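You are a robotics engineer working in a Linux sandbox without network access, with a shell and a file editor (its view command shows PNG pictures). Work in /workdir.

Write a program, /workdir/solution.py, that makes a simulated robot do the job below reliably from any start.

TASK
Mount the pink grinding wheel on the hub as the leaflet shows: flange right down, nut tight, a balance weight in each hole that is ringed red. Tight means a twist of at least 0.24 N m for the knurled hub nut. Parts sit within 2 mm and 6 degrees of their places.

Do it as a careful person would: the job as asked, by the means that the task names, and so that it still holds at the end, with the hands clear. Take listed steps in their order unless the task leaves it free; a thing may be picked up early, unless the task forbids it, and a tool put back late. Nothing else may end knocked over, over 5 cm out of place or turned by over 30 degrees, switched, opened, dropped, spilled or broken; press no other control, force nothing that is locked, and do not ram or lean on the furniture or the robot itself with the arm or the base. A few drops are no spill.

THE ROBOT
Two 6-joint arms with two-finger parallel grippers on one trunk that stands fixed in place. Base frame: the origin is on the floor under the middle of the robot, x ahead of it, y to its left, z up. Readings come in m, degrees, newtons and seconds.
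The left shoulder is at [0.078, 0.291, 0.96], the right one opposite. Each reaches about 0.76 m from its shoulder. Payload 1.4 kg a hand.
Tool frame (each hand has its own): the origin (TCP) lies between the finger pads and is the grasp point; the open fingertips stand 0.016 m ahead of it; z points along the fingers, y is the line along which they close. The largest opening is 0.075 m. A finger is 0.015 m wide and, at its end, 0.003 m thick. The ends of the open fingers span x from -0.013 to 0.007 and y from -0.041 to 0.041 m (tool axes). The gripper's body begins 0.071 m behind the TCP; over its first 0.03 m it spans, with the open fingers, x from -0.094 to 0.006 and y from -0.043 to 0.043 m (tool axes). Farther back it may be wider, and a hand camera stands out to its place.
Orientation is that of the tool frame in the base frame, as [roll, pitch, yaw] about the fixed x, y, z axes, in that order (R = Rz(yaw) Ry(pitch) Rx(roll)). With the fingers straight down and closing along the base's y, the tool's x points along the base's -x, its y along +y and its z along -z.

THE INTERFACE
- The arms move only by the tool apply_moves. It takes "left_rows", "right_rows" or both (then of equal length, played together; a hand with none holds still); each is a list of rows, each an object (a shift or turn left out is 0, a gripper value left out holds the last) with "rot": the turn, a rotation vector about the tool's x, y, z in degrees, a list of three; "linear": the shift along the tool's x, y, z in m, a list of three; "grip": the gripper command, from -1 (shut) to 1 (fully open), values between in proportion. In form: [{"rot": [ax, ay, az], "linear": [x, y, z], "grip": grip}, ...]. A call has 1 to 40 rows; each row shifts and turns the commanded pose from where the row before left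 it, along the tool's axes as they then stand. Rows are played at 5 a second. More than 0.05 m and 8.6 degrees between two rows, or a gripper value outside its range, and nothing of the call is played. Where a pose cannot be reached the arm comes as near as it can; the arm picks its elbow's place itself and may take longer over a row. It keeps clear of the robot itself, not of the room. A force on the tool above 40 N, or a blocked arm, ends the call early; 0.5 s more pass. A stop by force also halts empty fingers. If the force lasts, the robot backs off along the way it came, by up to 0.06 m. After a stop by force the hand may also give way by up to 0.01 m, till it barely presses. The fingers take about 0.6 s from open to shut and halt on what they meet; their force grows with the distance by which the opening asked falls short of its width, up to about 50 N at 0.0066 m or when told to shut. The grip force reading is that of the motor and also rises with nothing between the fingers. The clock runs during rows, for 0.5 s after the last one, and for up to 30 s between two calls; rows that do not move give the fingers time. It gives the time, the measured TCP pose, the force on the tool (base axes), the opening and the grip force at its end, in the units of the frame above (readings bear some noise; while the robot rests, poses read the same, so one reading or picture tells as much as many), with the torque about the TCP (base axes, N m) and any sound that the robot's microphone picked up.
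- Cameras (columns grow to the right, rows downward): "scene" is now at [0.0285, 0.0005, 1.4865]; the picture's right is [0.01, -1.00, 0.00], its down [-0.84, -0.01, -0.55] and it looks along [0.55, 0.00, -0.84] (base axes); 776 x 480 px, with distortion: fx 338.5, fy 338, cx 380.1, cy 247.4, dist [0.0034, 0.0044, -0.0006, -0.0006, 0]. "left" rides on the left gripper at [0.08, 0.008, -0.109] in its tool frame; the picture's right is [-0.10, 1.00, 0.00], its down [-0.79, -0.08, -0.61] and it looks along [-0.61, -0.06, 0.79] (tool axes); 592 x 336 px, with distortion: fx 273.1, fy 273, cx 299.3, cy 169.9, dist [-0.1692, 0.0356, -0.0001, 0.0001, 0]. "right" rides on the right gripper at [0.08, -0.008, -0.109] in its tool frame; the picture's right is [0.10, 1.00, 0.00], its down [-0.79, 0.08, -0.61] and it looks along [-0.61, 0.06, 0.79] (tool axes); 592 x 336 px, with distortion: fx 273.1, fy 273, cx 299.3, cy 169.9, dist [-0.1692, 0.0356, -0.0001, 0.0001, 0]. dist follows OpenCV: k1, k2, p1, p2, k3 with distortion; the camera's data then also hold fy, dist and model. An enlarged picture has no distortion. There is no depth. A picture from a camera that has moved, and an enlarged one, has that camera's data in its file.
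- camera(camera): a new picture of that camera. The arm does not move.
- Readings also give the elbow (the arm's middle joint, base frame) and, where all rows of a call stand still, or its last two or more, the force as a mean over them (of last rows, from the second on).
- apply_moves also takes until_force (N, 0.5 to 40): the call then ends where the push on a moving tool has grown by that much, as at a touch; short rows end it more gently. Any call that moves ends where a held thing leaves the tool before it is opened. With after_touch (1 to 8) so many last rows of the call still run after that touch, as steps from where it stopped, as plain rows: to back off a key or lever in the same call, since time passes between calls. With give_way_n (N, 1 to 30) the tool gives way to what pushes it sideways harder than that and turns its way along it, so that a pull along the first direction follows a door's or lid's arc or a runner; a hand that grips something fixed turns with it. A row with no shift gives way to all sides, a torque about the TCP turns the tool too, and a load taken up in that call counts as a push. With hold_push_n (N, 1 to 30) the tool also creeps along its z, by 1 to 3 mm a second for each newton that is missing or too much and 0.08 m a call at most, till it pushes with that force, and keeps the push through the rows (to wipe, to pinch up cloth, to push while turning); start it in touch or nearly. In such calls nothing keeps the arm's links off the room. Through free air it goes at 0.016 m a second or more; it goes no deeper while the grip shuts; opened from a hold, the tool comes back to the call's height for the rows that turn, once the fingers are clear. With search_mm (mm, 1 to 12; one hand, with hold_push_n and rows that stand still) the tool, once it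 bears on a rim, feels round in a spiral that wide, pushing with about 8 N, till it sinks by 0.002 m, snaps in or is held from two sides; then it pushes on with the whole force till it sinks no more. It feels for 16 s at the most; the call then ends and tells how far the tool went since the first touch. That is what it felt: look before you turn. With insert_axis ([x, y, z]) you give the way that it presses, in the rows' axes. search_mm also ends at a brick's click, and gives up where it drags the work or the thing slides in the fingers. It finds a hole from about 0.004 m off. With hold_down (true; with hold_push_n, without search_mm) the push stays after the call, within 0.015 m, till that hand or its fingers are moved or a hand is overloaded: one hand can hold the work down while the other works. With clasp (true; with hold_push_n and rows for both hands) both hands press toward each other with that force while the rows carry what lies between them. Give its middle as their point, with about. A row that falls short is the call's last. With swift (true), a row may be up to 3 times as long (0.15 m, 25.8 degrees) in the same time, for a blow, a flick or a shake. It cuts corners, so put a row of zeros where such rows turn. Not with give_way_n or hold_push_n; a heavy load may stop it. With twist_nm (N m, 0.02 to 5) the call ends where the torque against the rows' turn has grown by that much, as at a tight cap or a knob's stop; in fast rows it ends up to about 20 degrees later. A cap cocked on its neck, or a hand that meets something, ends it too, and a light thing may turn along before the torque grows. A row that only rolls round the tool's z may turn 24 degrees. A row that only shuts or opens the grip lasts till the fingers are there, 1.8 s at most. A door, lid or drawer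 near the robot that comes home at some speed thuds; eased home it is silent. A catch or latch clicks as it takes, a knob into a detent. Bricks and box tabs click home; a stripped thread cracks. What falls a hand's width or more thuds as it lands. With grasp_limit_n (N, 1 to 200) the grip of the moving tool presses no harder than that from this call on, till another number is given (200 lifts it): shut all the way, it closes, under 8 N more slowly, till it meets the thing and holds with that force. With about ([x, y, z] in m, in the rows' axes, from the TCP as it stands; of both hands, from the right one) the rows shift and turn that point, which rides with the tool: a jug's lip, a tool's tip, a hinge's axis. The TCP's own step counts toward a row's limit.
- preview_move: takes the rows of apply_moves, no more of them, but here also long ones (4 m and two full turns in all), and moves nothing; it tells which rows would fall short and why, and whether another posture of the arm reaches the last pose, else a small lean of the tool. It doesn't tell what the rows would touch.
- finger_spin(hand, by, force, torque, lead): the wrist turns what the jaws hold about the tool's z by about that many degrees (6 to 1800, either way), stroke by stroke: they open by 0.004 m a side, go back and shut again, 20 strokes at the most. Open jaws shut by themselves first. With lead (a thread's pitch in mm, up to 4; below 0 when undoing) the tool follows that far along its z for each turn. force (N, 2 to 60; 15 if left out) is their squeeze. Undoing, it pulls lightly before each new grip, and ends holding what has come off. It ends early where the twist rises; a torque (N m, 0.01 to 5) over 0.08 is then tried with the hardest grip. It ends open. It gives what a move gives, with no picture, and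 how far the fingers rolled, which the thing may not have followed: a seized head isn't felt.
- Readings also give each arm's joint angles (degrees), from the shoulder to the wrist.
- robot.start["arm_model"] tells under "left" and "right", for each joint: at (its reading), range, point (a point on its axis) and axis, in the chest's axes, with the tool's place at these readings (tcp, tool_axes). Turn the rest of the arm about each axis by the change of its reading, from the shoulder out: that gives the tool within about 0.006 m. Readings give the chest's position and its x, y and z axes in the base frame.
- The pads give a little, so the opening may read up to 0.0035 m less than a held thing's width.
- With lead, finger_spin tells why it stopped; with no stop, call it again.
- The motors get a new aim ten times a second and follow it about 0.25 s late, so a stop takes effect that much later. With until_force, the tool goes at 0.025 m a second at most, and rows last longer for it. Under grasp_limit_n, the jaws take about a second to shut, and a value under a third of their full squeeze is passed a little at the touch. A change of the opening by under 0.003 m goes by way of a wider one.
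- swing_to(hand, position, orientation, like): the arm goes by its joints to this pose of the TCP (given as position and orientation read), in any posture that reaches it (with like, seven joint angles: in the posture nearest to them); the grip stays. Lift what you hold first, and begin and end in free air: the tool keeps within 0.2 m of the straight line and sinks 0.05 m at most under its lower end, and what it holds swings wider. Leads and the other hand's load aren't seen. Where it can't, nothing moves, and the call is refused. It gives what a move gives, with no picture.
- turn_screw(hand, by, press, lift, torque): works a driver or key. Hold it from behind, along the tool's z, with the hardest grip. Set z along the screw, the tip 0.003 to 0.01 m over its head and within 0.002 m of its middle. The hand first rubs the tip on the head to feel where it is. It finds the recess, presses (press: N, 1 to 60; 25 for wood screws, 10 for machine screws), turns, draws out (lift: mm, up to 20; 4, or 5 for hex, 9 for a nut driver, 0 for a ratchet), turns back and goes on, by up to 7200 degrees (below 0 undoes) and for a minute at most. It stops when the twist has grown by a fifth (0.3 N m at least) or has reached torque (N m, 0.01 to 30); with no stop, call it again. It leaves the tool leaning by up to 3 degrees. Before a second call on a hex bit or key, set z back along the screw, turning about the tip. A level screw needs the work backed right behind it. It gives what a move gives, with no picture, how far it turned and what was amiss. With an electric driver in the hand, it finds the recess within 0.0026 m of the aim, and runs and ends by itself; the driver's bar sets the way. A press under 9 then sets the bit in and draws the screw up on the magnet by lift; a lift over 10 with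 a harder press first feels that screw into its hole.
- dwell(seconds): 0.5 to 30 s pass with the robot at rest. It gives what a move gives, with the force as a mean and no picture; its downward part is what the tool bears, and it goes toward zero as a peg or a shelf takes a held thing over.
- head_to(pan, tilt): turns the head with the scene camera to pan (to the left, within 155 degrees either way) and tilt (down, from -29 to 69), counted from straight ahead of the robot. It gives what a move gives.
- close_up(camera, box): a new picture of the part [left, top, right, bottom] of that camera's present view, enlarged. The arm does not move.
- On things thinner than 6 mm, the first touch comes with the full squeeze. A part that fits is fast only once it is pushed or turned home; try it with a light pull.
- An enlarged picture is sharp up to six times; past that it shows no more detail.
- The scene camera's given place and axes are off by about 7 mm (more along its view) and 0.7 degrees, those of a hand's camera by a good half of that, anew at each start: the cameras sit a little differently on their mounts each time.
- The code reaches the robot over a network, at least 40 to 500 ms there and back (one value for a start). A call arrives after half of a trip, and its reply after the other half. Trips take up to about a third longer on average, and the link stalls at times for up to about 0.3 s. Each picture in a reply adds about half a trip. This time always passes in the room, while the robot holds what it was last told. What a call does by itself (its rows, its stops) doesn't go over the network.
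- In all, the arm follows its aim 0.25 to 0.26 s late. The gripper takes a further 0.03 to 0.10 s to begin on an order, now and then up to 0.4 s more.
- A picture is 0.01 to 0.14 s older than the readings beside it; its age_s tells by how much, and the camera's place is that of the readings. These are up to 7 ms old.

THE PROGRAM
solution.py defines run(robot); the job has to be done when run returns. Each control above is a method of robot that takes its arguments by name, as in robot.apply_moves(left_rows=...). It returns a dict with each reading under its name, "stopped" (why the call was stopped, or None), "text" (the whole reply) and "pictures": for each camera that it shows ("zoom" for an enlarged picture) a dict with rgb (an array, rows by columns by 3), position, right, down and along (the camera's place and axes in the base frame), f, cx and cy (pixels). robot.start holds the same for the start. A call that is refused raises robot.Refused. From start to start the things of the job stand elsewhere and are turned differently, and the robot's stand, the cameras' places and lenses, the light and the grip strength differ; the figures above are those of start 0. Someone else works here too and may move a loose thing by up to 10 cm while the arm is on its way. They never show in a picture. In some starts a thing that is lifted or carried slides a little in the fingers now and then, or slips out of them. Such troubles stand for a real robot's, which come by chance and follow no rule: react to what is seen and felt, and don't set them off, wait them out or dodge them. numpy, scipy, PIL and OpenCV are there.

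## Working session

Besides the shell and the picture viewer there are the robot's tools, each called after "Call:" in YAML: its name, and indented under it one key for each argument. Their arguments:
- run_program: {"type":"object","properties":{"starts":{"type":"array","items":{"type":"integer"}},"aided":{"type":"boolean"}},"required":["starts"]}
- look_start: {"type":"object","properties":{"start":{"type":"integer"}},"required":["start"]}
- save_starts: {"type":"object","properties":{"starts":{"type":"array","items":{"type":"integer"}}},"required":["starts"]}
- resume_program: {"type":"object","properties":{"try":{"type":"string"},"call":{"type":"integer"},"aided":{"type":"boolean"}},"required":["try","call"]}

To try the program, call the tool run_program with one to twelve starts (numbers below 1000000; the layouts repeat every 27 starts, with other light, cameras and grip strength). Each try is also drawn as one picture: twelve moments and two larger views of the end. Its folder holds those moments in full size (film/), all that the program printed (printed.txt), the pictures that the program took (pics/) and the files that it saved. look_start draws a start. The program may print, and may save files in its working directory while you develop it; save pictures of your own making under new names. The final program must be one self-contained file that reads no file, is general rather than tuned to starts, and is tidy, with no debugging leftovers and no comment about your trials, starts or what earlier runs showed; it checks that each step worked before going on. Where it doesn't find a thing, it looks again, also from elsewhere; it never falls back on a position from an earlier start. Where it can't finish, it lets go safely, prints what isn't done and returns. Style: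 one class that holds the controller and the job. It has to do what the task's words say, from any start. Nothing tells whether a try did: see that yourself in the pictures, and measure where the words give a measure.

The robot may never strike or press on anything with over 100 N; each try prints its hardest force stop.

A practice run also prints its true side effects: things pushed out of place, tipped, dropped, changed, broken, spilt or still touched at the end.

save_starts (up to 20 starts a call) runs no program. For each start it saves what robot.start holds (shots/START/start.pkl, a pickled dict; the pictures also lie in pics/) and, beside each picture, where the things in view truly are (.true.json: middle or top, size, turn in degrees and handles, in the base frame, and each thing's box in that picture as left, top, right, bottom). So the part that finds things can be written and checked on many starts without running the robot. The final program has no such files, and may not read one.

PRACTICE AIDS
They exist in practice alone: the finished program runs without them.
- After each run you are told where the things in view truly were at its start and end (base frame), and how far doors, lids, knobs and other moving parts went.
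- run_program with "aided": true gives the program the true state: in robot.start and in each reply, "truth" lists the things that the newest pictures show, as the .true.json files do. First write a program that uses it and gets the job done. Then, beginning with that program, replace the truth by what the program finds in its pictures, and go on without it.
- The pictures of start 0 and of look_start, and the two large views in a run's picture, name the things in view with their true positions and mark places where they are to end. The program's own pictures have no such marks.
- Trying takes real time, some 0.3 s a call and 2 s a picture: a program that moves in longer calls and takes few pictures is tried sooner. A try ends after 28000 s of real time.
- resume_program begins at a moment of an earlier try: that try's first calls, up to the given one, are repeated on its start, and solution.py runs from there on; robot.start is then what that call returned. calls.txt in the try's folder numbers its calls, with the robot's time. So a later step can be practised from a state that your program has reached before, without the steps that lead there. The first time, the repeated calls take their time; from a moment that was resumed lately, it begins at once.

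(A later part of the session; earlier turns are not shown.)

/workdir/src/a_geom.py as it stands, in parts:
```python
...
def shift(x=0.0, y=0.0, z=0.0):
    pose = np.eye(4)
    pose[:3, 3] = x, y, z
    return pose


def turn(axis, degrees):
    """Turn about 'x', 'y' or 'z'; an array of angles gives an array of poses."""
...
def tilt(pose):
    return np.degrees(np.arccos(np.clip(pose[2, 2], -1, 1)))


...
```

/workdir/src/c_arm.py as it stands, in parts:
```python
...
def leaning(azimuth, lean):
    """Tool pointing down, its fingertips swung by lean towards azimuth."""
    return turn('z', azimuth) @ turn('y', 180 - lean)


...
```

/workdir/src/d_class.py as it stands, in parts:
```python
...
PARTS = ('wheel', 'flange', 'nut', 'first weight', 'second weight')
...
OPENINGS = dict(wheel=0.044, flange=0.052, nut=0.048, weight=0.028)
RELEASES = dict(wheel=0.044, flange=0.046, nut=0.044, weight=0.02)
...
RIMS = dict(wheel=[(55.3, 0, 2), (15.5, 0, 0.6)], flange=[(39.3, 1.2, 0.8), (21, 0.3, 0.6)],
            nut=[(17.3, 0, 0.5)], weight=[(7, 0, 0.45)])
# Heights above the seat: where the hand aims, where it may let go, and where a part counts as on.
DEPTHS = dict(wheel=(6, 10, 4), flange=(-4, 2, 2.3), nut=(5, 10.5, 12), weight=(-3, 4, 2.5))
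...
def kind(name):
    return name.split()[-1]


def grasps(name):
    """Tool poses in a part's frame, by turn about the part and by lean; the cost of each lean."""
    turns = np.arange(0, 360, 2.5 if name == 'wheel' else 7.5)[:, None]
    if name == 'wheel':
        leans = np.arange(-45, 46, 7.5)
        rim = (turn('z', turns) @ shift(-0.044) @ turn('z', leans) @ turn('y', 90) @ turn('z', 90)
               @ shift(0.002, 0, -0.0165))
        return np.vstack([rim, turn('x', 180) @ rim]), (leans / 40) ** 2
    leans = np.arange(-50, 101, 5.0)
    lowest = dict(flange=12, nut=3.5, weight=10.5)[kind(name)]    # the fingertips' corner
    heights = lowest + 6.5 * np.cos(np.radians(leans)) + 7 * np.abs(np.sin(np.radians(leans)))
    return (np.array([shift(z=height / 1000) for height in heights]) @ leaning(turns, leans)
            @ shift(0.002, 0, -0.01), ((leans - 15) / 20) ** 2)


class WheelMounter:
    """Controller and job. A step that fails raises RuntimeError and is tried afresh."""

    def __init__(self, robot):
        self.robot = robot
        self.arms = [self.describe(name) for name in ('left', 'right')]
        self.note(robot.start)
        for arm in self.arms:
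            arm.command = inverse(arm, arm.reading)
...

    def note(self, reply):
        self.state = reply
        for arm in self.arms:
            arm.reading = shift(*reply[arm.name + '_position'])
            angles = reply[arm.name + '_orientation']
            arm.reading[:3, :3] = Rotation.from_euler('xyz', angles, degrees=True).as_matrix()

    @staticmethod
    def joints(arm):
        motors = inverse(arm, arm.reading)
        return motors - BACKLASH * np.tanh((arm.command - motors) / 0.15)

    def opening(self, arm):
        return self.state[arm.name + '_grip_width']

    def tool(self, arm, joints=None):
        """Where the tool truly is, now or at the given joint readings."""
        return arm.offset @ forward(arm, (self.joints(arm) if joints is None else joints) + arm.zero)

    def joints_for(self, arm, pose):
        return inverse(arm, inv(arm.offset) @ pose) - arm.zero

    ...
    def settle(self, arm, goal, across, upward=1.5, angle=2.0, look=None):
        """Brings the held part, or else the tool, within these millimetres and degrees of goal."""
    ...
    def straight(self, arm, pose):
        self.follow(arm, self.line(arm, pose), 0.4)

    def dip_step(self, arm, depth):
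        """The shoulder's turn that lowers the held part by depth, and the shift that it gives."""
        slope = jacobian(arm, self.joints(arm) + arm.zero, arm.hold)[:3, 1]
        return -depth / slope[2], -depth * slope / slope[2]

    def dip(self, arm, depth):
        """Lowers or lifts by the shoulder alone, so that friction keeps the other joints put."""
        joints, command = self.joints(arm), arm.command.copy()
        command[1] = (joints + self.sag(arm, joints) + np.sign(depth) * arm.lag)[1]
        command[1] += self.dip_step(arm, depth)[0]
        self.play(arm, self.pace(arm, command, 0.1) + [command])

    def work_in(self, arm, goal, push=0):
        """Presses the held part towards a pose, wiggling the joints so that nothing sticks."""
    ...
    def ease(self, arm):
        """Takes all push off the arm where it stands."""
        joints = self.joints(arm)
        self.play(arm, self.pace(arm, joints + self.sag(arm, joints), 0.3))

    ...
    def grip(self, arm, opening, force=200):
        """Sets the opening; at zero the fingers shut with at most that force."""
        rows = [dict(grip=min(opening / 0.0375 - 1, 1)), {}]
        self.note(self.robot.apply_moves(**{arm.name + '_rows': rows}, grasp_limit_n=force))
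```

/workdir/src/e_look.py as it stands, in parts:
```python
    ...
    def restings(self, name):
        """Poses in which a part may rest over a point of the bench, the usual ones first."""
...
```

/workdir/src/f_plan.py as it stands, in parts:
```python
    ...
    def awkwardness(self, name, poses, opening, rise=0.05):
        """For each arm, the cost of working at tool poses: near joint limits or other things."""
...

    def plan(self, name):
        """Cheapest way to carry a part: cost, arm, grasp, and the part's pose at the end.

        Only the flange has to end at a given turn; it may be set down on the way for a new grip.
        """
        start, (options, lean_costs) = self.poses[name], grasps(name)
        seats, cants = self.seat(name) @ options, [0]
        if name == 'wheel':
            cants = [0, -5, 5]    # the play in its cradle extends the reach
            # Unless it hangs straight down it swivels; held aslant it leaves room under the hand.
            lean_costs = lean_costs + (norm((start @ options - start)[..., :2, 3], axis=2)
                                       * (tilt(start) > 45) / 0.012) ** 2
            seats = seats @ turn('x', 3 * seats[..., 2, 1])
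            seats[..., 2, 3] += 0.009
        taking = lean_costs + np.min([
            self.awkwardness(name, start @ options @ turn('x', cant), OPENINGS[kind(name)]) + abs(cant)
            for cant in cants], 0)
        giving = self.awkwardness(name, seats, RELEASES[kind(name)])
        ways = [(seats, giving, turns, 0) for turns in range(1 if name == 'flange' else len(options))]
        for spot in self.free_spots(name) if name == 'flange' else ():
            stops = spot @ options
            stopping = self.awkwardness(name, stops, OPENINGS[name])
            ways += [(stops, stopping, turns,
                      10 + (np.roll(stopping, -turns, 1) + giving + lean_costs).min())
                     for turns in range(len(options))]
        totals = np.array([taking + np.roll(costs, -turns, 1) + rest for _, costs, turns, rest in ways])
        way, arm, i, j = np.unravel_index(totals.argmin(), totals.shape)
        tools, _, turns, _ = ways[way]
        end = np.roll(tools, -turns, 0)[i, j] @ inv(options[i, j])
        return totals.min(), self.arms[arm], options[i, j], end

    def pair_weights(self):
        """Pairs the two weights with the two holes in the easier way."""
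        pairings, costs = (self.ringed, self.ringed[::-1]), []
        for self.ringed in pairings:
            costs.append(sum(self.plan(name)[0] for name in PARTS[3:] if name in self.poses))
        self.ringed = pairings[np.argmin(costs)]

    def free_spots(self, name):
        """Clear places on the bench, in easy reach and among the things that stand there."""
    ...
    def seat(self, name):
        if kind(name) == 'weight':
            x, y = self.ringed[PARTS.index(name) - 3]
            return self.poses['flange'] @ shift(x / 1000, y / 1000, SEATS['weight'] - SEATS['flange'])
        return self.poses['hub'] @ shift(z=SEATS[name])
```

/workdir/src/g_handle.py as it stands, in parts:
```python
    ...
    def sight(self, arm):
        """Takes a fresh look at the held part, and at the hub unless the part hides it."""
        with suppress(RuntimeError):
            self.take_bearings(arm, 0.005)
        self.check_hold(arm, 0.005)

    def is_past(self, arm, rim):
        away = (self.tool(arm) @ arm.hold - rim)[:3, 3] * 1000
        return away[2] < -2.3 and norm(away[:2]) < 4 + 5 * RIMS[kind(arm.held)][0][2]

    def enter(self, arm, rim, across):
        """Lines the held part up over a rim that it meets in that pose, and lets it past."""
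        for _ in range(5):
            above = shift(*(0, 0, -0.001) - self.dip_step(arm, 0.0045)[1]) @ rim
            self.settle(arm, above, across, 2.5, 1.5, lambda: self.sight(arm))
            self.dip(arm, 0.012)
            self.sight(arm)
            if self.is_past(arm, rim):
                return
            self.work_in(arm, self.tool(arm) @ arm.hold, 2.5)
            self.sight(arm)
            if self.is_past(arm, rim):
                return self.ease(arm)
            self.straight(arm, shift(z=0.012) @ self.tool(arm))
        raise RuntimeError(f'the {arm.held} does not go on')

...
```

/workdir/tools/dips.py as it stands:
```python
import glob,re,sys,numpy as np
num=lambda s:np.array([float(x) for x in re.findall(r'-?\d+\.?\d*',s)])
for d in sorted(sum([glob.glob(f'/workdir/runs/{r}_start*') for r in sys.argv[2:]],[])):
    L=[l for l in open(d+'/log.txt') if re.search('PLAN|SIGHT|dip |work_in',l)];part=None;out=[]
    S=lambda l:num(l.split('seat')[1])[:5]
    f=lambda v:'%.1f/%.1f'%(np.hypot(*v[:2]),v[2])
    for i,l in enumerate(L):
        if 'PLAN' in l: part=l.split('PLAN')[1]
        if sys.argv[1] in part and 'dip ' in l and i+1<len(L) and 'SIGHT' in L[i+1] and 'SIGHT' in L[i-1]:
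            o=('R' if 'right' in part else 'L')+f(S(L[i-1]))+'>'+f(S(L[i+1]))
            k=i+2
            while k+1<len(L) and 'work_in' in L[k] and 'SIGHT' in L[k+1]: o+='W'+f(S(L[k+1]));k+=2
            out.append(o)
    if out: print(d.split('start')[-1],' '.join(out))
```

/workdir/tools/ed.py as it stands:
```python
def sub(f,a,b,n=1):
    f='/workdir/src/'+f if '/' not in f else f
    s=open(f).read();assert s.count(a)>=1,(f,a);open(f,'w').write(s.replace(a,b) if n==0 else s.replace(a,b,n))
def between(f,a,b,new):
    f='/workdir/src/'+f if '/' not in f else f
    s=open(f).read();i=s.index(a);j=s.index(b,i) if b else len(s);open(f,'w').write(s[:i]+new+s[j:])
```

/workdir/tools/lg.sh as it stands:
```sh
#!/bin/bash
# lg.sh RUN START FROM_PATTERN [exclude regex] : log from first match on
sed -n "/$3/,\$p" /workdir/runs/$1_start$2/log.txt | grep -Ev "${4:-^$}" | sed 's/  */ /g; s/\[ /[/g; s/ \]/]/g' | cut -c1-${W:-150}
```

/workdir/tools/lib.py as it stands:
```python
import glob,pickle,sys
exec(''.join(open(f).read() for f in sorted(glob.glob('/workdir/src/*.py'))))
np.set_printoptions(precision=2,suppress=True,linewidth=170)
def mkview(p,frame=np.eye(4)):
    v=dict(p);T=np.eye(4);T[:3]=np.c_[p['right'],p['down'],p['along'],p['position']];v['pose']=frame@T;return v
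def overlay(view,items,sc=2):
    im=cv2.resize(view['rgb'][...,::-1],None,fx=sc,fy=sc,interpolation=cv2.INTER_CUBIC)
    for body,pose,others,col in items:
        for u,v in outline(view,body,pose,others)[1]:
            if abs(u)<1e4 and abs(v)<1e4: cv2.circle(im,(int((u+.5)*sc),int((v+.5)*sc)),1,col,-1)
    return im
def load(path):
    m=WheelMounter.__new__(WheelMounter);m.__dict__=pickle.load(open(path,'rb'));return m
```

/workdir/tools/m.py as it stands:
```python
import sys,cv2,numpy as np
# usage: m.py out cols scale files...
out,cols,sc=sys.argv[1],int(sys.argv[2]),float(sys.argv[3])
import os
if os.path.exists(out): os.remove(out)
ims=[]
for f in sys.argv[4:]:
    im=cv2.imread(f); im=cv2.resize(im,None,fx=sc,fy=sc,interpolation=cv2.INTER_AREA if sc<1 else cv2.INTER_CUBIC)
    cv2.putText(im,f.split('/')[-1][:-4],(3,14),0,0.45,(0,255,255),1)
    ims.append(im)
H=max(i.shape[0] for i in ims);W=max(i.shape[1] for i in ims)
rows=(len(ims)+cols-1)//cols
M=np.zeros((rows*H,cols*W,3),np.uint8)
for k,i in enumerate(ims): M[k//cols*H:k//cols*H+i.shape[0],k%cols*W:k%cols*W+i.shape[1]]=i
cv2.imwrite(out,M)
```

```bash
cd /workdir; W=150 tools/lg.sh 045 53 PLACE 'tap|follow|fit hub' | head -50; W=150 tools/lg.sh 046 30 RES 'tap' | head -24; python3 tools/m.py /tmp/a.png 1 1 $(ls runs/045_start53/fit*wheel.jpg | sed -n '2p;8p')
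```

```text
[42 t71.5] PLACE ['left']
[48 t84.3] fit wheel q 0.72 d [-3.5 -0.2 2. -0.2 -1.9 -0.1] at [566.7 109.7 884.6] tilt 3.3
[51 t84.3] fit wheel q 0.71 d [0. 0.2 -0. -0.1 -0. -0.] at [566.8 109.7 884.5] tilt 3.2
[51 t84.3] SIGHT from seat [-1.7 -0.4 80.6] axis [0. -2.9] yaw 112.0
[55 t87.9] fit wheel q 0.73 d [0.1 0. 0. -0.1 0. -0.] at [569.6 111.2 864.1] tilt 4.5
[55 t87.9] SIGHT from seat [1.1 1.1 60.2] axis [2.3 -3.] yaw 113.4
[55 t87.9] settle 7 calls, left [-0.3 -1. -1.4 -0.3 -1. -1.]
[56 t91.1] dip 0.012 got [0.01 1.48 -0.02 -0.17 0.03 -0.11] lead [-0.04 1.59 0.01 -0.6 -0.1 0.04]
[59 t91.1] fit wheel q 0.73 d [0.1 -0.2 -0.1 0.1 0. 0.] at [567. 111.3 853.1] tilt 5.5
[59 t91.1] SIGHT from seat [-1.5 1.2 49.2] axis [3.6 -2.9] yaw 113.6
[62 t91.1] fit wheel q 0.73 d [-0. 0. 0. -0. 0. -0.] at [566.9 111.3 853.] tilt 5.5
[62 t91.1] SIGHT from seat [-1.6 1.2 49.1] axis [3.6 -2.9] yaw 113.7
[66 t94.7] fit wheel q 0.75 d [1. -0. 0.1 0. -0. 0.] at [569. 111. 820.8] tilt 4.7
[66 t94.7] SIGHT from seat [0.5 0.8 16.9] axis [2.5 -3.] yaw 112.8
[70 t97.5] fit wheel q 0.74 d [0. 0.1 -0. -0.1 -0. -0.] at [569.9 111.2 823.] tilt 3.9
[70 t97.5] SIGHT from seat [1.4 1. 19.1] axis [1.2 -3.1] yaw 113.0
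[74 t100.3] fit wheel q 0.75 d [0.1 0.1 -0. 0. 0. 0.] at [569.9 111.2 823.] tilt 4.0
[74 t100.3] SIGHT from seat [1.4 1. 19.1] axis [1.2 -3.1] yaw 112.9
[78 t103.2] fit wheel q 0.74 d [0. -0.1 -0.1 0.1 0. 0.] at [569.8 110.7 822.8] tilt 4.0
[78 t103.2] SIGHT from seat [1.3 0.6 18.9] axis [1.3 -3.1] yaw 112.9
[78 t103.2] settle 19 calls, left [-0.2 -0.5 0.1 -0.4 0. -0.3]
[79 t106.6] dip 0.012 got [0.07 0.65 -0.01 -0.62 0.05 0.02] lead [-0.03 2.41 -0.03 0.66 -0.01 -0.]
[82 t106.6] fit wheel q 0.76 d [-0. 0. 0.1 -0. -0.1 -0.] at [568.8 110.7 819.9] tilt 3.9
[82 t106.6] SIGHT from seat [0.3 0.5 16.] axis [1. -3.1] yaw 112.8
[83 t114.0] work_in (2.5,) got [-0.19 1.31 -0.06 -0.74 -0.63 -0.27] lead [0.19 -0.48 0.45 2.38 0.04 0.98]
[86 t114.0] fit wheel q 0.77 d [0.3 0.1 -0.3 0.1 0.3 0.] at [567.8 109.8 809.3] tilt 4.1
[86 t114.0] SIGHT from seat [-0.7 -0.4 5.4] axis [1.9 -2.8] yaw 113.7
[87 t115.8] RELEASE ['left']
[90 t119.3] grip (0.044,) 0.0437 0.0
[91 t121.5] SURVEY []
[96 t128.3] fit wheel q 0.83 d [-5.3 -0.7 -20.3 0.2 -0.9 -0.1] at [563.3 109.5 811.3] tilt 0.4
[96 t128.3] INSPECT wheel q 0.70 aside 0.2 height 1.0 tilt 1.2 yaw -0.1
[97 t128.3] fit flange q 0.77 d [-29.7 -20.4 3.9 0. -0.9 35.9] at [620.9 -14.6 737.8] tilt 0.9
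[98 t128.3] fit nut q 0.70 d [-2.4 -0.1 1.5 0.1 0.2 0.1] at [434.4 44.1 735.4] tilt 0.2
[99 t128.3] fit weight q 0.65 d [0.6 0.3 -0.2 0.3 -0.1 0.] at [471.4 -35.7 733.8] tilt 0.3
[99 t128.3] fit weight q 0.38 d [3.9 0.8 -0. 0. 0.1 -4.2] at [460.6 -35.1 739.9] tilt 90.1
[100 t128.3] fit weight q 0.78 d [0.5 -0.3 0.3 0.5 -0.3 -0.1] at [418.4 -101.5 734.2] tilt 0.5
[100 t128.3] fit weight q 0.39 d [3.3 0.4 0. 0. 0.1 -9.] at [407.2 -100.8 740.] tilt 90.2
[114 t155.7] RESUMED /workdir/data/cp/s30_114.pkl 0.12699999999999953
[115 t157.3] grip (0.056,) 0.0557 0.0
[116 t162.9] follow l 1 [-19. 28. 84. 58. 19. 71.] err [-0.04 0.29 0.76 -0.43 1.07 0.86] bias [0.2 -0.1 0. -0.5 -0.1 0.2] lag [0.8 1.2 0.8 1.1 1.4 0.7
[117 t162.9] fit wheel q 0.89 d [-2.3 -1.6 -2.7 0.4 -0.8 -0.] at [431.7 146.6 810.] tilt 4.7
[118 t165.3] follow l 1 [-19. 28. 85. 57. 18. 71.] err [0.07 -0.07 -0.27 0.17 -0.09 0.5] bias [0.2 -0.1 0.1 -0.5 -0.1 0.1] lag [0.8 1.2 1. 1.2 1.4 0.8
[118 t165.3] settle 1 calls, left [-1.6 -1.7 -2.7 0.1 0.1 0.5]
[119 t165.3] fit wheel q 0.87 d [0.5 0.2 0.1 0.3 -0.8 -0.] at [434.5 148.4 812.7] tilt 4.6
[120 t168.1] follow l 1 [-19. 28. 97. 44. 18. 71.] err [0.01 0.17 0.18 0.13 -0.05 0.52] bias [0.2 -0.1 0.1 -0.5 -0.1 0.1] lag [0.8 1.2 0.9 1.2 1.4 0.9
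[121 t168.1] fit wheel q 0.77 d [-0.9 0.9 0.5 0.6 -0.8 -0.1] at [433.2 149.1 813.2] tilt 4.7
[122 t170.4] follow l 1 [-19. 30. 95. 44. 18. 70.] err [0.03 -0.08 0.13 -0.25 0.03 0.31] bias [0.2 -0.1 0. -0.5 -0.1 0.] lag [0.8 1.3 0.9 1.2 1.4 1.]
[123 t170.4] fit wheel q 0.78 d [-0.5 0.1 -0.7 0.6 -0.7 -0.1] at [433.6 148.3 812.] tilt 4.8
[123 t170.4] settle 5 calls, left [-1.2 -1.3 -0.6 0.6 1.3 0.1]
[124 t177.6] work_in (5,) got [0.19 2.6 -0.32 2.23 -0.29 -0.13] lead [-0.46 -0.11 -0.36 0.46 -0.2 -0.3]
[125 t180.5] follow l 2 [-19. 28. 85. 57. 18. 70.] err [0.44 0.57 0.35 -0.59 -0.2 -0.17] bias [0.2 -0.4 -0.1 -0.4 -0.1 0.1] lag [0.9 1.6 1.1 1.5 1.4 0
[125 t180.5] SURVEY []
[126 t186.2] follow l 1 [50. -6. 84. 80. -1. -0.] err [-0.41 -0.77 -1.25 0.12 -0.66 -0.47] bias [0.4 -0.1 -0.1 -0.4 0.1 0.2] lag [1.1 1.2 1.1 1.4 1. 0
[130 t187.4] fit wheel q 0.85 d [-0. 0.1 -27. -0.3 0.3 0.] at [434. 148.4 806.8] tilt 1.3
[130 t187.4] INSPECT wheel q 0.85 aside 0.1 height 0.7 tilt 1.3 yaw -0.0
[131 t187.4] fit flange q 0.77 d [-8.2 30.1 0.7 0.2 0.9 14.5] at [471.2 -19.8 736.9] tilt 0.9
[132 t187.4] fit nut q 0.66 d [5.7 -3.7 3.5 -0.1 0.8 0.2] at [247.3 152.2 739.6] tilt 0.8
[133 t187.4] fit weight q 0.60 d [1.2 -0.2 -0.1 0.2 0.2 -0.1] at [386.2 2.2 736.] tilt 0.2
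[133 t187.4] fit weight q 0.27 d [19.3 2.5 0.1 0.1 0.2 -80.8] at [390.2 4.9 742.2] tilt 90.2
[134 t187.4] fit weight q 0.69 d [1.2 -0.1 -1. 0.2 0.4 -0.] at [455.3 -128.8 735.2] tilt 0.4
[134 t187.4] fit weight q 0.34 d [4.6 2.8 -0.2 0. 0.2 -15.5] at [444.7 -126. 741.9] tilt 90.2
```

View /tmp/a.png

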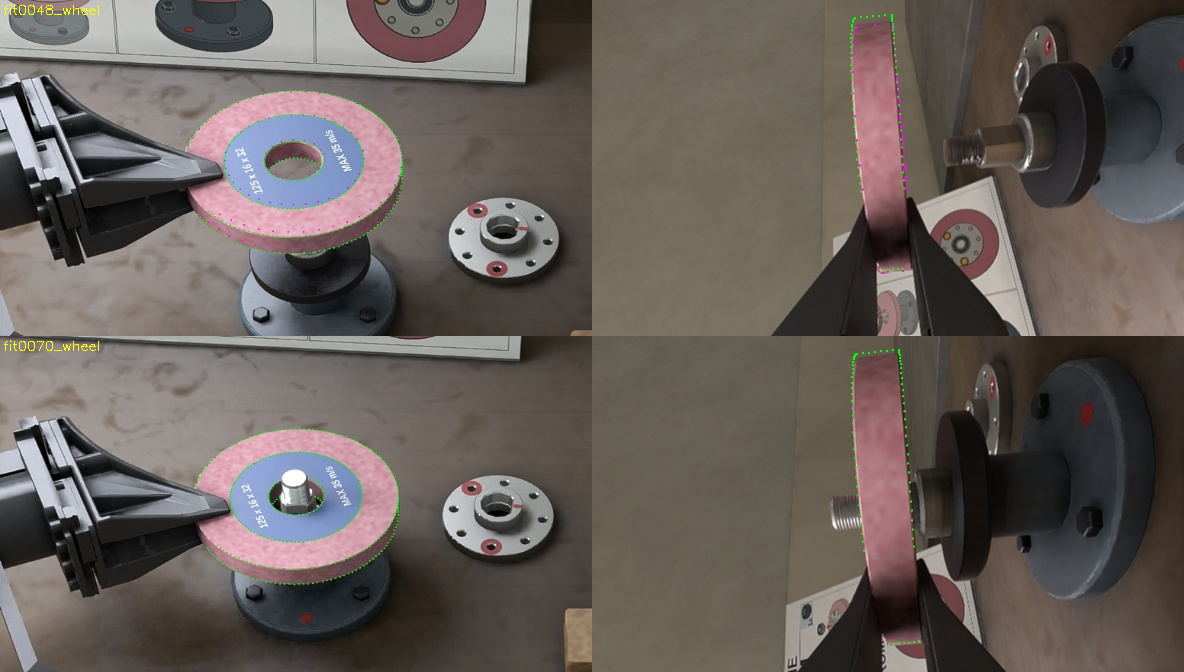

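```bash
cd /workdir; cp -r src backup/src_046; python3 tools/dips.py weight 036 038 042 | cut -c1-520; echo; python3 tools/dips.py flange 042 | cut -c1-200;  echo; python3 tools/dips.py nut 042 | cut -c1-200
```

```text
0 R0.9/10.1>0.4/6.1W1.5/-0.5 L1.4/11.7>0.3/5.4W0.8/-0.7
1 L1.1/10.8>0.6/5.4W1.3/-0.5 L1.1/11.6>0.4/5.6W1.1/-0.7
10 L1.2/10.6>0.8/5.5W1.3/-0.7 R2.0/8.0>1.2/-0.2
11 L1.8/11.8>0.1/5.0W0.4/-0.8 L1.6/11.2>0.4/0.3
13 L1.2/11.3>0.5/1.9 L1.1/10.2>0.4/5.1W0.8/-0.0
14 L1.2/11.3>0.5/2.0 R8.0/18.2>1.3/-0.1
3 L1.5/12.0>0.4/5.3W3.6/2.7 L1.4/11.3>1.0/0.6
5 R0.7/12.1>1.0/1.6 L1.5/11.2>0.6/5.5W0.9/-0.8
12 L1.0/11.0>0.6/0.8 R1.5/12.3>0.1/5.8W1.7/5.7 R1.3/10.8>0.3/6.0W1.3/-0.4
15 L1.8/11.9>0.2/5.0W4.4/3.8 L1.4/11.9>0.4/1.7
17 L0.9/11.1>0.7/6.1W1.3/0.9 L1.1/10.2>0.7/0.4
19 L0.8/10.2>0.1/5.0W0.8/-1.1 L1.6/12.3>0.4/5.4W0.4/-0.6
21 R0.4/9.5>0.7/5.4W1.3/-0.5 L1.3/11.7>0.2/6.3W0.9/-0.6
23 L1.5/11.5>0.2/5.4W0.5/-0.7 L1.4/10.9>0.4/5.3W0.7/0.7
4 R1.0/10.8>4.6/6.9W14.3/-0.5 R1.5/11.8>3.3/8.1W13.9/16.8 R4.6/13.5>4.7/14.1 R2.4/8.9>3.6/7.3 R2.2/9.2>2.9/8.1 R4.4/7.6>4.4/7.0 L1.2/11.1>0.6/2.7 R6.7/17.3>2.9/8.3 R0.2/9.2>4.0/7.9W9.2/10.6 R0.8/8.4>1.5/7.7 R2.0/8.6>2.3/7.7 R0.7/9.7>2.9/8.2W5.0/1.9
6 L1.0/12.3>0.4/5.4W1.0/-0.8 R1.1/12.4>0.4/6.1W9.5/7.2 R1.0/10.6>0.8/6.0W1.3/-0.3
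7 L1.4/11.3>0.5/5.1W1.2/-0.8 R0.9/11.9>0.4/6.2W1.4/-0.5
9 L1.1/12.1>0.4/5.7W1.0/-0.7 R0.6/8.8>0.9/5.5W1.5/-0.5
29 R0.9/10.3>0.6/8.4W2.3/6.7 R1.5/11.3>2.5/9.7W1.3/6.4 R1.4/13.4>1.4/13.3W4.2/6.7 R1.2/11.6>0.9/10.2W3.0/6.7 R0.9/10.5>1.9/9.6W0.6/5.7 R1.3/12.5>1.5/12.5W4.0/6.7 R1.5/10.9>1.7/11.0W1.3/6.7 R0.9/12.9>1.0/12.8W3.4/6.8 R0.4/9.3>0.1/9.2W0.4/5.8 R1.0/10.7>1.2/10.0W0.3/5.7 L1.3/10.9>0.1/5.6W0.8/-0.5 R0.2/9.7>0.7/6.1W1.1/-0.5
35 L1.4/12.2>0.5/2.7 R0.9/10.0>0.9/5.9W1.5/-0.4
39 L1.3/11.1>0.6/1.0 R0.8/10.7>0.4/6.4W1.3/-0.6
44 L1.7/12.4>0.2/5.2W0.4/-0.4 L0.9/10.7>0.5/5.3W0.8/-0.6
47 L1.3/12.3>0.4/5.3W0.8/-0.6 R0.8/11.9>1.1/6.1W1.4/-0.7
48 R0.6/11.2>0.9/5.5W1.0/-0.3 L1.2/11.1>0.2/5.6W0.3/2.5
49 L1.4/10.2>0.6/-0.6 L1.4/12.1>0.6/9.1W0.5/-0.6
51 R0.9/10.4>0.7/10.5W1.9/7.0 R0.8/9.1>1.6/7.1W0.7/5.6 R0.9/10.7>0.9/10.8W4.2/7.1 R0.5/9.4>0.5/5.9W1.5/-0.5 L1.6/7.0>2.1/7.0W1.9/6.9 L0.7/8.3>0.8/-0.7
52 L1.4/11.1>0.4/3.9 R1.0/12.2>0.6/6.1W1.0/-0.3
53 L2.3/14.4>0.6/4.2W0.4/0.0 R2.5/7.9>2.6/10.7W1.5/8.3 R2.8/7.6>1.7/7.4W1.5/7.5 R0.6/8.0>2.5/7.9W5.3/8.0 R3.4/14.8>3.6/8.3W5.0/8.0 R4.4/12.2>5.5/6.7W2.1/7.4 R1.9/10.0>4.3/8.4W4.6/8.5 R0.9/12.2>0.4/8.2W2.1/6.7 R1.4/12.0>0.2/8.0W1.7/7.7 R4.9/9.0>3.8/7.7W3.8/7.6 R3.5/15.2>4.5/7.0W4.2/8.1 R3.0/12.6>3.4/7.9W7.5/7.9 R1.1/9.3>2.6/8.4W3.0/8.4 R0.5/11.1>5.6/3.6

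29 L0.7/45.3>3.1/31.9 L0.5/24.4>0.4/11.6W0.4/0.5
35 L3.3/36.1>3.0/20.3 L1.4/22.7>2.3/20.3W0.5/0.6
39 R1.1/43.6>2.6/43.3W2.9/33.1 R0.9/26.1>0.9/24.1W0.3/20.1 R1.2/26.7>1.4/26.6W1.1/20.5 R6.1/38.6>6.2/38.5W9.7/35.8 R1.0/25.8>0.8/9.1W0.9/7.8W1.0/7.9W1.3/7.8 L0.6/44.4>2.2/37.3W3.5/24.4 L1.4/25.8>0.6/1
44 L0.4/45.1>2.7/33.3 L0.7/25.5>0.4/14.9W0.0/0.6
47 L0.6/43.8>0.8/38.3W2.5/20.5 L0.5/22.8>0.2/12.3W0.4/0.7
48 L0.5/44.2>2.5/32.1 L0.7/24.7>0.4/14.9W0.3/0.6
49 L0.2/43.5>2.3/30.5 L0.9/25.1>0.3/17.1W0.2/0.6
51 L0.7/41.4>0.9/37.2W0.4/13.1 L0.9/26.4>0.2/17.5W0.1/0.8
52 R1.3/44.1>1.6/37.2W3.4/21.3 R0.7/25.1>1.0/21.9W0.4/2.6W0.3/0.6
53 L1.4/41.2>3.1/33.5 L1.1/25.5>0.2/19.3W1.2/2.1

29 L0.6/22.0>0.9/13.6W0.4/9.1
35 R1.3/20.9>0.2/9.0
39 L1.0/21.7>0.7/12.9W0.2/9.0
44 L1.4/21.9>0.5/15.0W0.4/9.2
47 L0.3/19.8>0.8/10.5W0.8/9.2
48 L1.3/20.9>0.2/8.9
49 L1.4/21.9>0.6/9.2
51 L0.6/23.2>0.1/8.8
52 L1.6/22.0>0.4/8.9
53 L0.4/20.7>0.6/15.2W0.3/9.1
```

```bash
cd /workdir; W=170 tools/lg.sh 042 29 'PLAN first' 'fit ' | grep -B1 -A3 'dip ' | head -60;  grep 'follow r' runs/042_start29/log.txt | tail -3 | cut -c1-220; W=170 tools/lg.sh 042 39 'PLAN flange' 'fit |tap' | grep -E 'dip|work_in|PLAN|PROB' | head -20
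```

```text
[602 t929.8] settle 20 calls, left [-0.2 -0.1 0.2 1.1 -1.6 -1.1]
[603 t933.3] dip 0.012 got [0.15 0.39 -0.27 0.2 0.07 -0.01] lead [-0.08 1.97 0.16 -0.1 0.03 0.05]
[605 t933.3] SIGHT from seat [0.5 0.4 8.4] axis [1.6 1.] yaw -133.9
[606 t941.1] work_in (2.5,) got [-0.08 0. 0.04 0.54 -0.21 0.05] lead [0.08 1.12 0.68 1.59 0.81 -0.08]
[608 t941.1] SIGHT from seat [-1.6 -1.6 6.7] axis [2.7 1.3] yaw -133.9
--
[656 t985.9] settle 47 calls, left [-0.4 -0.3 -0.8 0.7 -1.8 -1.3]
[657 t989.8] dip 0.012 got [0.19 0.34 -0.16 -0.11 0.13 0.05] lead [0. 2.1 0.06 -0.35 -0.01 -0.04]
[659 t989.8] SIGHT from seat [2. 1.5 9.7] axis [2. 0.6] yaw -133.9
[660 t997.5] work_in (2.5,) got [-0.05 0.45 -0.94 1.75 -0.21 -0.01] lead [0.05 0.67 1.65 0.4 0.82 -0.02]
[662 t997.5] SIGHT from seat [-0.9 -0.9 6.4] axis [3. 1.6] yaw -133.9
--
[704 t1036.7] settle 41 calls, left [-0.5 -0.1 -2.9 0.5 -1.5 -1.]
[705 t1040.2] dip 0.012 got [0.02 0.02 0.1 -0.02 0.04 -0.05] lead [-0.04 2.72 -0.09 -0.47 -0.17 0.]
[707 t1040.2] SIGHT from seat [1.3 0.6 13.3] axis [1.5 0.7] yaw -134.0
[708 t1047.9] work_in (2.5,) got [-0.02 0.37 -0.21 1.39 -0.09 0.29] lead [0.02 0.75 0.93 0.76 0.68 -0.31]
[710 t1047.9] SIGHT from seat [-3.4 -2.4 6.7] axis [2.8 1.6] yaw -134.2
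--
[731 t1068.2] settle 20 calls, left [-0.4 0.2 -1.1 0.6 -1.2 -0.5]
[732 t1072.0] dip 0.012 got [0.01 0.32 -0.11 0.04 -0.05 -0.04] lead [0.02 2.38 0.21 -0.59 -0.27 0.12]
[734 t1072.0] SIGHT from seat [0.9 -0. 10.2] axis [1.4 0.5] yaw -134.6
[735 t1079.7] work_in (2.5,) got [0.04 0.12 0.08 0.41 0.04 0.25] lead [-0.04 1. 0.63 1.77 0.54 -0.27]
[737 t1079.7] SIGHT from seat [-1.6 -2.5 6.7] axis [2.4 0.9] yaw -134.6
--
[782 t1120.9] settle 44 calls, left [0.1 -0.1 0. 0.2 -1.1 -0.5]
[783 t1124.8] dip 0.012 got [-0.09 0.15 -0.08 -0.16 -0.06 -0.07] lead [0.07 2.5 0.21 -0.53 -0.22 0.14]
[785 t1124.8] SIGHT from seat [1.3 1.4 9.6] axis [0.3 0.1] yaw -134.5
[786 t1132.5] work_in (2.5,) got [0.02 0.21 0.41 -0.07 -0.11 0.08] lead [-0.02 0.92 0.31 2.31 0.68 -0.09]
[788 t1132.5] SIGHT from seat [-0.5 -0.3 5.7] axis [1.4 0.5] yaw -134.6
--
[865 t1240.3] settle 35 calls, left [-0.5 0. -2. 1.9 -1.7 -1.8]
[866 t1244.2] dip 0.012 got [0.02 0.17 -0.08 0.04 -0.04 -0.06] lead [0.07 2.4 0.26 -0.15 0.01 0.11]
[868 t1244.2] SIGHT from seat [1.4 0.6 12.5] axis [1.7 1.8] yaw -133.2
[869 t1252.1] work_in (2.5,) got [-0.08 -0.11 0.74 0.51 -0.16 0.07] lead [0.08 1.23 -0.03 1.59 0.76 -0.09]
[871 t1252.1] SIGHT from seat [-3.1 -2.6 6.7] axis [2.9 2.3] yaw -133.3
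--
[904 t1283.3] settle 32 calls, left [-0.5 -0.3 -0.4 0.7 -1.8 -1.1]
[905 t1287.0] dip 0.012 got [-0.12 0.16 -0.08 0.06 -0.07 -0.1] lead [0.01 2.37 0.39 -0.21 0.01 0.02]
[907 t1287.0] SIGHT from seat [1.5 0.7 11.] axis [1.8 0.8] yaw -133.7
[908 t1294.7] work_in (2.5,) got [-0.05 0.16 0.05 0.57 -0.13 0.16] lead [0.05 0.96 0.66 1.58 0.73 -0.18]
[910 t1294.7] SIGHT from seat [-0.2 -1.3 6.7] axis [2.3 1.4] yaw -134.1
--
[952 t1333.7] settle 41 calls, left [-0.2 0.2 -2.4 0.3 -1.9 -1.6]
[953 t1337.5] dip 0.012 got [0.02 0. 0.28 -0.18 0.03 0.04] lead [0.03 2.59 -0.29 -0.13 -0.02 -0.02]
[955 t1337.5] SIGHT from seat [1. 0.1 12.8] axis [1.9 0.3] yaw -133.5
[956 t1345.1] work_in (2.5,) got [-0.11 0.06 0.71 0.13 -0.44 -0.06] lead [0.11 1.06 0.01 2.03 1.06 0.04]
[958 t1345.1] SIGHT from seat [-2.4 -2.4 6.8] axis [2.5 0.8] yaw -133.6
--
[1003 t1385.9] settle 44 calls, left [0.7 0.1 1.2 -1.4 -1.3 -1.5]
[1004 t1389.6] dip 0.012 got [0.04 0.07 0.22 -0.16 -0.03 -0.04] lead [-0.02 2.42 -0.27 0.18 -0.03 -0.05]
[1006 t1389.6] SIGHT from seat [-0. 0.1 9.2] axis [1.4 -1.4] yaw -133.5
[1007 t1397.3] work_in (2.5,) got [-0.06 -0.01 0.76 -0.77 -0.01 -0.11] lead [0.06 1.13 -0.04 2.99 0.63 0.09]
[1009 t1397.3] SIGHT from seat [-0.4 0. 5.8] axis [1.3 -1.3] yaw -133.4
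--
[1042 t1428.4] settle 32 calls, left [-0.2 0.4 -0.2 -1.6 -0.5 -1.7]
[1043 t1432.1] dip 0.012 got [0.03 0.19 -0.06 0.08 0.05 0.06] lead [-0.02 2.44 -0.17 0.14 -0.01 -0.11]
[1045 t1432.1] SIGHT from seat [1. 0.6 10.] axis [0.6 -1.5] yaw -133.5
[1046 t1439.8] work_in (2.5,) got [-0.13 0.25 0.32 -0.12 -0.78 0.01] lead [0.13 0.87 0.4 2.39 1.39 -0.03]
[1048 t1439.8] SIGHT from seat [-0.3 -0.1 5.7] axis [1.4 -1.9] yaw -133.1
--
[1171 t1621.4]     follow r 1 [ 32.  59.  57.  17. -22. -20.] err [ 0.09  0.42 -0.07 -0.28  0.14 -0.43] bias [-0.4 -0.1 -0.4 -0.1 -0.2  0.1] lag [0.5 1.8 1.4 1.2 1.1 0.9]
[1196 t1652.6]     follow r 1 [ 29.  53.  66.  15. -25. -21.] err [-0.03  0.67  0.18  0.32 -0.19 -0.3 ] bias [ 0.  -0.3 -0.1 -0.1  0.1  0.1] lag [0.5 2.1 1.4 1.4 1.  0.7]
[1197 t1658.7]     follow r 1 [-50.  -6.  86.  80.  -0.  -0.] err [-0.32 -0.86  0.63 -0.27 -0.36 -0.23] bias [ 0.1 -0.  -0.3 -0.   0.2  0.2] lag [0.3 1.7 1.  1.5 1.2 0.8]
[88 t120.5] PLAN flange 2.0 right lean 30 [22. 54. 75. 36. 25. 61.] [35. 57. 53. 44. -17. -26.] [492.69 60.49 835.06]
[145 t186.3] dip 0.012 got [-0.12 0.16 0.25 -0.97 -0.01 -0.01] lead [0.1 2.63 -0.18 0.43 0.06 0.]
[148 t193.4] work_in (2.5,) got [-0.1 0.63 0.49 0.15 0.41 0.] lead [0.1 0.34 0.07 0.71 0.06 -0.06]
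[160 t203.0] dip 0.012 got [0.02 -0.11 0.89 -0.67 0. 0.11] lead [-0.4 2.88 -0.38 0.7 -0.61 0.04]
[163 t210.1] work_in (2.5,) got [0.17 0.18 0.37 -0.23 0.03 -0.03] lead [-0.17 0.79 0.2 1.13 0.42 -0.02]
[205 t245.4] dip 0.012 got [0.1 -0.18 0.56 -0.4 0.02 0.06] lead [-0.04 2.95 -0.38 0.09 -0.35 0.05]
[208 t252.6] work_in (2.5,) got [0.05 0.35 0.41 -0.01 0.31 0.22] lead [-0.05 0.63 0.16 0.87 0.12 -0.27]
[272 t307.8] dip 0.012 got [-0.16 0.32 -0.34 0.16 -0.04 -0.02] lead [0.16 3.92 0.77 0.41 -0.04 0.01]
[275 t315.0] work_in (2.5,) got [0.23 0.44 0.1 -1.83 -1.4 0.75] lead [-0.23 0.57 0.5 2.97 1.96 -0.81]
[318 t350.0] dip 0.012 got [-0.07 1.97 0.05 -0.65 0.1 -0.03] lead [0.06 2.24 -0.04 0.48 -0.04 0.11]
[321 t357.3] work_in () got [-1.19 -1.91 6.4 -8.6 -3.46 1.33] lead [0.96 0.29 1.92 -2.2 2.85 -0.96]
[324 t364.5] work_in () got [-1.36 -0.97 4.89 -7.54 -4.55 0.57] lead [1.04 0.23 1.81 -2.23 3.43 -1.09]
[327 t371.8] work_in () got [-1.39 -0.33 4.78 -8.88 -4.97 0.64] lead [1.28 0.07 1.48 -1.25 4.53 -0.87]
[341 t385.4] PLAN flange 1.5 left lean 20 [-27. 53. 57. 54. 10. 17.] [-28. 51. 62. 49. 6. 17.] [492.69 60.49 835.06]
[389 t440.8] dip 0.012 got [0.21 0.81 0.25 0.11 0.04 0.02] lead [0.01 2.44 -0. 0.01 0.11 0.15]
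[392 t447.9] work_in (2.5,) got [-0. 1.04 0.73 -0.79 -0.27 0.27] lead [0. -0.16 -0.24 1.05 0.16 -0.25]
[407 t459.9] dip 0.012 got [-0.03 0.86 -0.09 0.05 -0.12 -0.05] lead [0.14 2.47 0.26 0.25 -0.23 -0.02]
[410 t467.0] work_in (2.5,) got [0.03 1.17 0. -0.58 -0.24 0.23] lead [-0.03 -0.29 0.49 0.95 0.13 -0.22]
[414 t475.1] work_in () got [-0.05 -3.35 8.55 -7.97 0.01 -0.41] lead [0.03 0.1 0.91 -1.02 -0.33 -0.41]
[429 t488.2] PLAN nut 1.6 left lean 20 [-51. 41. 101. 19. 1. 3.] [-29. 50. 61. 51. -2. -5.] [492.65 60.48 857.06]
```

```bash
cd /workdir; for d in runs/03[5689]_start* runs/042_start*; do n=$(grep -c PROBLEM $d/log.txt); [ $n -gt 0 ] && echo "$d: $(grep PROBLEM $d/log.txt | sed 's/ t[0-9.]*] PROBLEM//; s/the //g' | cut -c1-45 | head -8 | tr '\n' ';')"; done; for s in 48 51; do grep -B3 -A1 'slipped' runs/042_start$s/log.txt | sed 's/  */ /g' | cut -c1-200; done
```

```text
runs/036_start10: [98 left arm was out of reach;[269 nut is not where it was;
runs/036_start11: [104 left arm was out of reach;
runs/036_start14: [93 flange is not where it was;
runs/036_start3: [85 left arm was out of reach;[89 left arm was stopped in row 9 (left hand);[226 nut is not where it was;
runs/038_start17: [95 flange is not where it was;[118 flange is not where it was;[139 flange is not where it was;
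runs/038_start2: [139 fingers missed flange;[210 fingers missed flange;[227 row 25 steps farther than a row can; not;[313 fingers missed flange;[376 fingers missed flange;[400 flange is not where it was;[425 flange is not where it was;[480 flange is not where it was;
runs/038_start4: [84 left camera does not find hub;[89 left arm was stopped in row 15 (left hand;[93 left arm was stopped in row 16 (left hand;[97 left arm was stopped in row 16 (left hand;[99 wheel slipped out of fingers;[730 right arm was stopped in row 12 (right h;[871 right camera does not find hub;[1006 right camera does not find hub;
runs/038_start8: [86 row 10 steps farther than a row can; noth;[101 flange is not where it was;[117 row 10 steps farther than a row can; not;[134 right arm was stopped in row 30 (right h;[152 row 28 steps farther than a row can; not;[166 right arm was stopped in row 10 (right h;[183 right arm was stopped in row 23 (right h;[200 right arm was stopped in row 20 (right h;
runs/038_start9: [95 flange is not where it was;
runs/042_start29: [789 first weight does not go on;[1049 first weight does not go on;
runs/042_start30: [128 right arm was stopped in row 17 (right h;[159 right arm was stopped in row 16 (right h;[241 right arm was stopped in row 15 (right h;[272 right arm was stopped in row 17 (right h;[300 right arm was stopped in row 12 (right h;
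runs/042_start31: [108 right arm was stopped in row 6 (right ha;[112 right arm was stopped in row 9 (right ha;[116 right arm was stopped in row 8 (right ha;[120 right arm was stopped in row 12 (right h;[124 right arm was stopped in row 8 (right ha;[128 right arm was stopped in row 8 (right ha;[132 right arm was stopped in row 9 (right ha;[136 right arm was stopped in row 9 (right ha;
runs/042_start35: [634 second weight is not where it was;
runs/042_start48: [41 wheel slipped out of fingers;
runs/042_start51: [40 wheel slipped out of fingers;[125 flange slipped out of fingers;
runs/042_start53: [156 wheel does not go on;[339 wheel does not go on;[710 wheel does not go on;[1130 second weight is not where it was;[1317 right hand does not get into place;[1708 right hand does not get into place;[1970 right hand does not get into place;[2325 right hand does not get into place;
[38 t55.7] settle 1 calls, left [-0.1 0.5 0.4 -0.1 0.4 -0.1]
[39 t57.1] grip (0,) 0.0159 55.4
[40 t57.1] TEXT apply_moves ['stopped in row 10 (left hand): the held thing left the tool; the commanded pose is now the measured one']
[41 t60.6] PROBLEM the wheel slipped out of the fingers
[42 t61.8] grip (0.015,) 0.015 0.2
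[37 t57.5] settle 1 calls, left [-0.6 -0.7 -1. 0.2 -0.1 0.3]
[38 t58.9] grip (0,) 0.0157 56.9
[39 t58.9] TEXT apply_moves ['stopped in row 10 (left hand): the held thing left the tool; the commanded pose is now the measured one']
[40 t62.3] PROBLEM the wheel slipped out of the fingers
[41 t63.5] grip (0.015,) 0.0151 0.0
--
[122 t163.8] settle 5 calls, left [-0.2 -0.3 1.1 0.2 0.6 -0.1]
[123 t165.8] grip (0,) 0.0321 57.1
[124 t165.8] TEXT apply_moves ['stopped in row 14 (right hand): the held thing left the tool; the commanded pose is now the measured one']
[125 t170.4] PROBLEM the flange slipped out of the fingers
[126 t171.6] grip (0.015,) 0.015 0.1
```

```bash
cd /workdir; python3 - <<'E'
exec(open('tools/ed.py').read())
between('src/g_handle.py','    def is_past(','    @staticmethod\n    def unload','''    def sunk(self, arm, rim):
        """Millimetres by which the held part is past a rim; at most zero if it is beside it."""
        away = (self.tool(arm) @ arm.hold - rim)[:3, 3] * 1000
        beside = norm(away[:2]) > 2 + 6 * RIMS[kind(arm.held)][0][2]
        return min(-away[2], 0) if beside else -away[2]

    def enter(self, arm, rim, across):
        """Lines the held part up over a rim that it meets in that pose, and lets it past."""
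        for _ in range(5):
            above = shift(*(0, 0, -0.001) - self.dip_step(arm, 0.0045)[1]) @ rim
            self.settle(arm, above, across, 2.5, 1.5, lambda: self.sight(arm))
            for depth in (0.012, 0.021, 0.03):    # the shoulder may stick
                self.dip(arm, depth)
                self.sight(arm)
                if self.sunk(arm, rim) > -0.6:
                    break
            for depth, push, mouth in ((0, 2.5, -9), (0.004, 4, 0.7)):
                if mouth < self.sunk(arm, rim) < PAST:
                    self.work_in(arm, shift(z=-depth) @ self.tool(arm) @ arm.hold, push)
                    self.sight(arm)
            if self.sunk(arm, rim) > PAST:
                return self.ease(arm)
            self.straight(arm, shift(z=0.012) @ self.tool(arm))
        raise RuntimeError(f'the {arm.held} does not go on')

''')
sub('src/i_job.py','if self.is_past(arm, rim):','if self.sunk(arm, rim) > PAST:')
sub('src/d_class.py',"# Heights above the seat: where","PAST = 2.3    # below a rim, where its chamfer ends\n# Heights above the seat: where")
between('src/d_class.py','def grasps(name):','class WheelMounter','''def grasps(name, lying=False):
    """Tool poses in a part's frame, by turn about the part and by lean; the cost of each lean."""
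    turns = turn('z', np.arange(0, 360, 2.5 if name == 'wheel' else 7.5)[:, None])
    if name == 'wheel':
        leans = np.arange(-45, 46, 7.5)
        rim = (turns @ shift(-0.044) @ turn('z', leans) @ turn('y', 90) @ turn('z', 90)
               @ shift(0.002, 0, -0.0165))
        return np.vstack([rim, turn('x', 180) @ rim]), (leans / 40) ** 2
    leans = np.arange(-50, 101, 5.0)
    cos, sin = np.cos(np.radians(leans)), np.abs(np.sin(np.radians(leans)))
    # The fingertips' corners keep above the part's foot, and off the bench under a lying part.
    heights = dict(flange=12, nut=3.5, weight=10.5 - lying)[kind(name)] + 6.5 * cos + 7 * sin
    backs = lying * np.sign(leans) * (4.5 - 6.5 * sin - 7 * np.abs(cos))
    pads = [shift(back / 1000, 0, height / 1000) for back, height in zip(backs, heights)]
    return (turns @ pads @ leaning(0, leans) @ shift(0.002, 0, -0.01),
            ((leans - 15) / 20) ** 2 + np.exp((leans - 60) / 4))


''')
between('src/f_plan.py','    def plan(self','    def pair_weights','''    def plan(self, name):
        """Cheapest way to carry a part: cost, arm, grasp, and the part's pose at the end.

        Only the flange has to end at a given turn. It, or a weight that has fallen over, may be
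        set down on the way for a new grip.
        """
        start = self.poses[name]
        lying = kind(name) == 'weight' and tilt(start) > 45
        options, lean_costs = grasps(name, lying)
        seats, cants = self.seat(name) @ options, [0]
        if name == 'wheel':
            cants = [0, -5, 5]    # the play in its cradle extends the reach
            # Unless it hangs straight down it swivels; held aslant it leaves room under the hand.
            lean_costs = lean_costs + (norm((start @ options - start)[..., :2, 3], axis=2)
                                       * (tilt(start) > 45) / 0.012) ** 2
            seats = seats @ turn('x', 3 * seats[..., 2, 1])
            seats[..., 2, 3] += 0.009
        taking = np.min([self.awkwardness(name, start @ options @ turn('x', cant),
                                          OPENINGS[kind(name)]) + abs(cant) for cant in cants], 0)
        giving = self.awkwardness(name, seats, RELEASES[kind(name)]) + lean_costs
        ways = [(seats, giving, turns, 0) for turns in range(1 if name == 'flange' else len(options))]
        onward = giving.min(1, keepdims=True) if lying else giving
        for spot in self.free_spots(name) if lying or name == 'flange' else ():
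            for resting in self.restings(name)[1][::3] if lying else [np.eye(4)]:
                stops = spot @ resting @ options
                stopping = self.awkwardness(name, stops, OPENINGS[kind(name)])
                ways += [(stops, stopping + lean_costs * (not lying), turns,
                          10 + (np.roll(stopping, -turns, 1) + onward).min())
                         for turns in range(1 if lying else len(options))]
        totals = np.array([taking + np.roll(costs, -turns, 1) + rest for _, costs, turns, rest in ways])
        way, arm, i, j = np.unravel_index(totals.argmin(), totals.shape)
        tools, _, turns, _ = ways[way]
        end = np.roll(tools, -turns, 0)[i, j] @ inv(options[i, j])
        return totals.min(), self.arms[arm], options[i, j], end

''')
E
cat > /tmp/p.py <<'E'
exec(open('tools/lib.py').read())
import time
m=load('data/cp/s53_1137.pkl');n=PARTS[4];P=m.poses[n].copy();print(P)
for yaw in range(0,360,45):
    m.poses[n]=shift(*P[:3,3])@turn('z',yaw)@shift(*-P[:3,3])@P
    for k in range(2):
        t=time.time();c,a,G,E=m.plan(n)
        print(yaw,'pin',-m.poses[n][:2,2],'%.1f'%c,a.name,'L%.0f'%(180-tilt(G)),G[2,0].round(1),m.joints_for(a,m.poses[n]@G).round(),m.joints_for(a,E@G).round(),E[:3,3],'%.0fs'%(time.time()-t),flush=True)
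        if E[2,3]>.78: break
        m.poses[n]=E
E
python3 /tmp/p.py
```

```text
[[-0.   -0.72  0.7   0.36]
 [-0.    0.7   0.72 -0.16]
 [-1.    0.   -0.    0.74]
 [ 0.    0.    0.    1.  ]]
0 pin [-0.7  -0.72] 16.6 right L65 -0.9 [ 31.  63.  70.  72.   8. -17.] [ 26.  66.  54.  12. -49. -36.] [0.59 0.09 0.81] 3s
45 pin [ 0.02 -1.  ] 11.4 right L55 -0.8 [ 45.  58.  85.  62.  26. -44.] [ 30.  60.  60.  13. -30. -27.] [0.59 0.09 0.81] 3s
90 pin [ 0.72 -0.7 ] 12.4 right L50 -0.8 [ 55.  42. 125.  19.  41. -82.] [ 32.  60.  57.  18. -21. -22.] [0.59 0.09 0.81] 3s
135 pin [1.   0.02] 23.6 left L55 -0.8 [-74.  66.  68.  35. -34. 109.] [-36.  57.  60.  40. -51. -62.] [0.59 0.09 0.81] 3s
180 pin [0.7  0.72] 44.2 right L50 0.8 [ 20.  21. 159. -39. -10. -28.] [ 34.  36. 119.   6. -35. -74.] [0.36 0.01 0.74] 3s
180 pin [-0.31  0.95] 11.8 right L55 -0.8 [ 25.  46. 110.  19. -33.  95.] [ 30.  60.  60.  13. -30. -27.] [0.59 0.09 0.81] 3s
225 pin [-0.02  1.  ] 37.5 right L60 -0.9 [ -2.  44. 113.  39. -28.  84.] [ 28.  62.  59.  11. -40. -32.] [0.59 0.09 0.81] 3s
270 pin [-0.72  0.7 ] 21.2 right L50 -0.8 [  3.  63.  80.  67. -26.  36.] [ 32.  60.  57.  18. -21. -22.] [0.59 0.09 0.81] 3s
315 pin [-1.   -0.02] 16.6 right L65 -0.9 [18. 63. 70. 71. -5. 12.] [ 26.  66.  54.  12. -49. -36.] [0.59 0.09 0.81] 3s
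```

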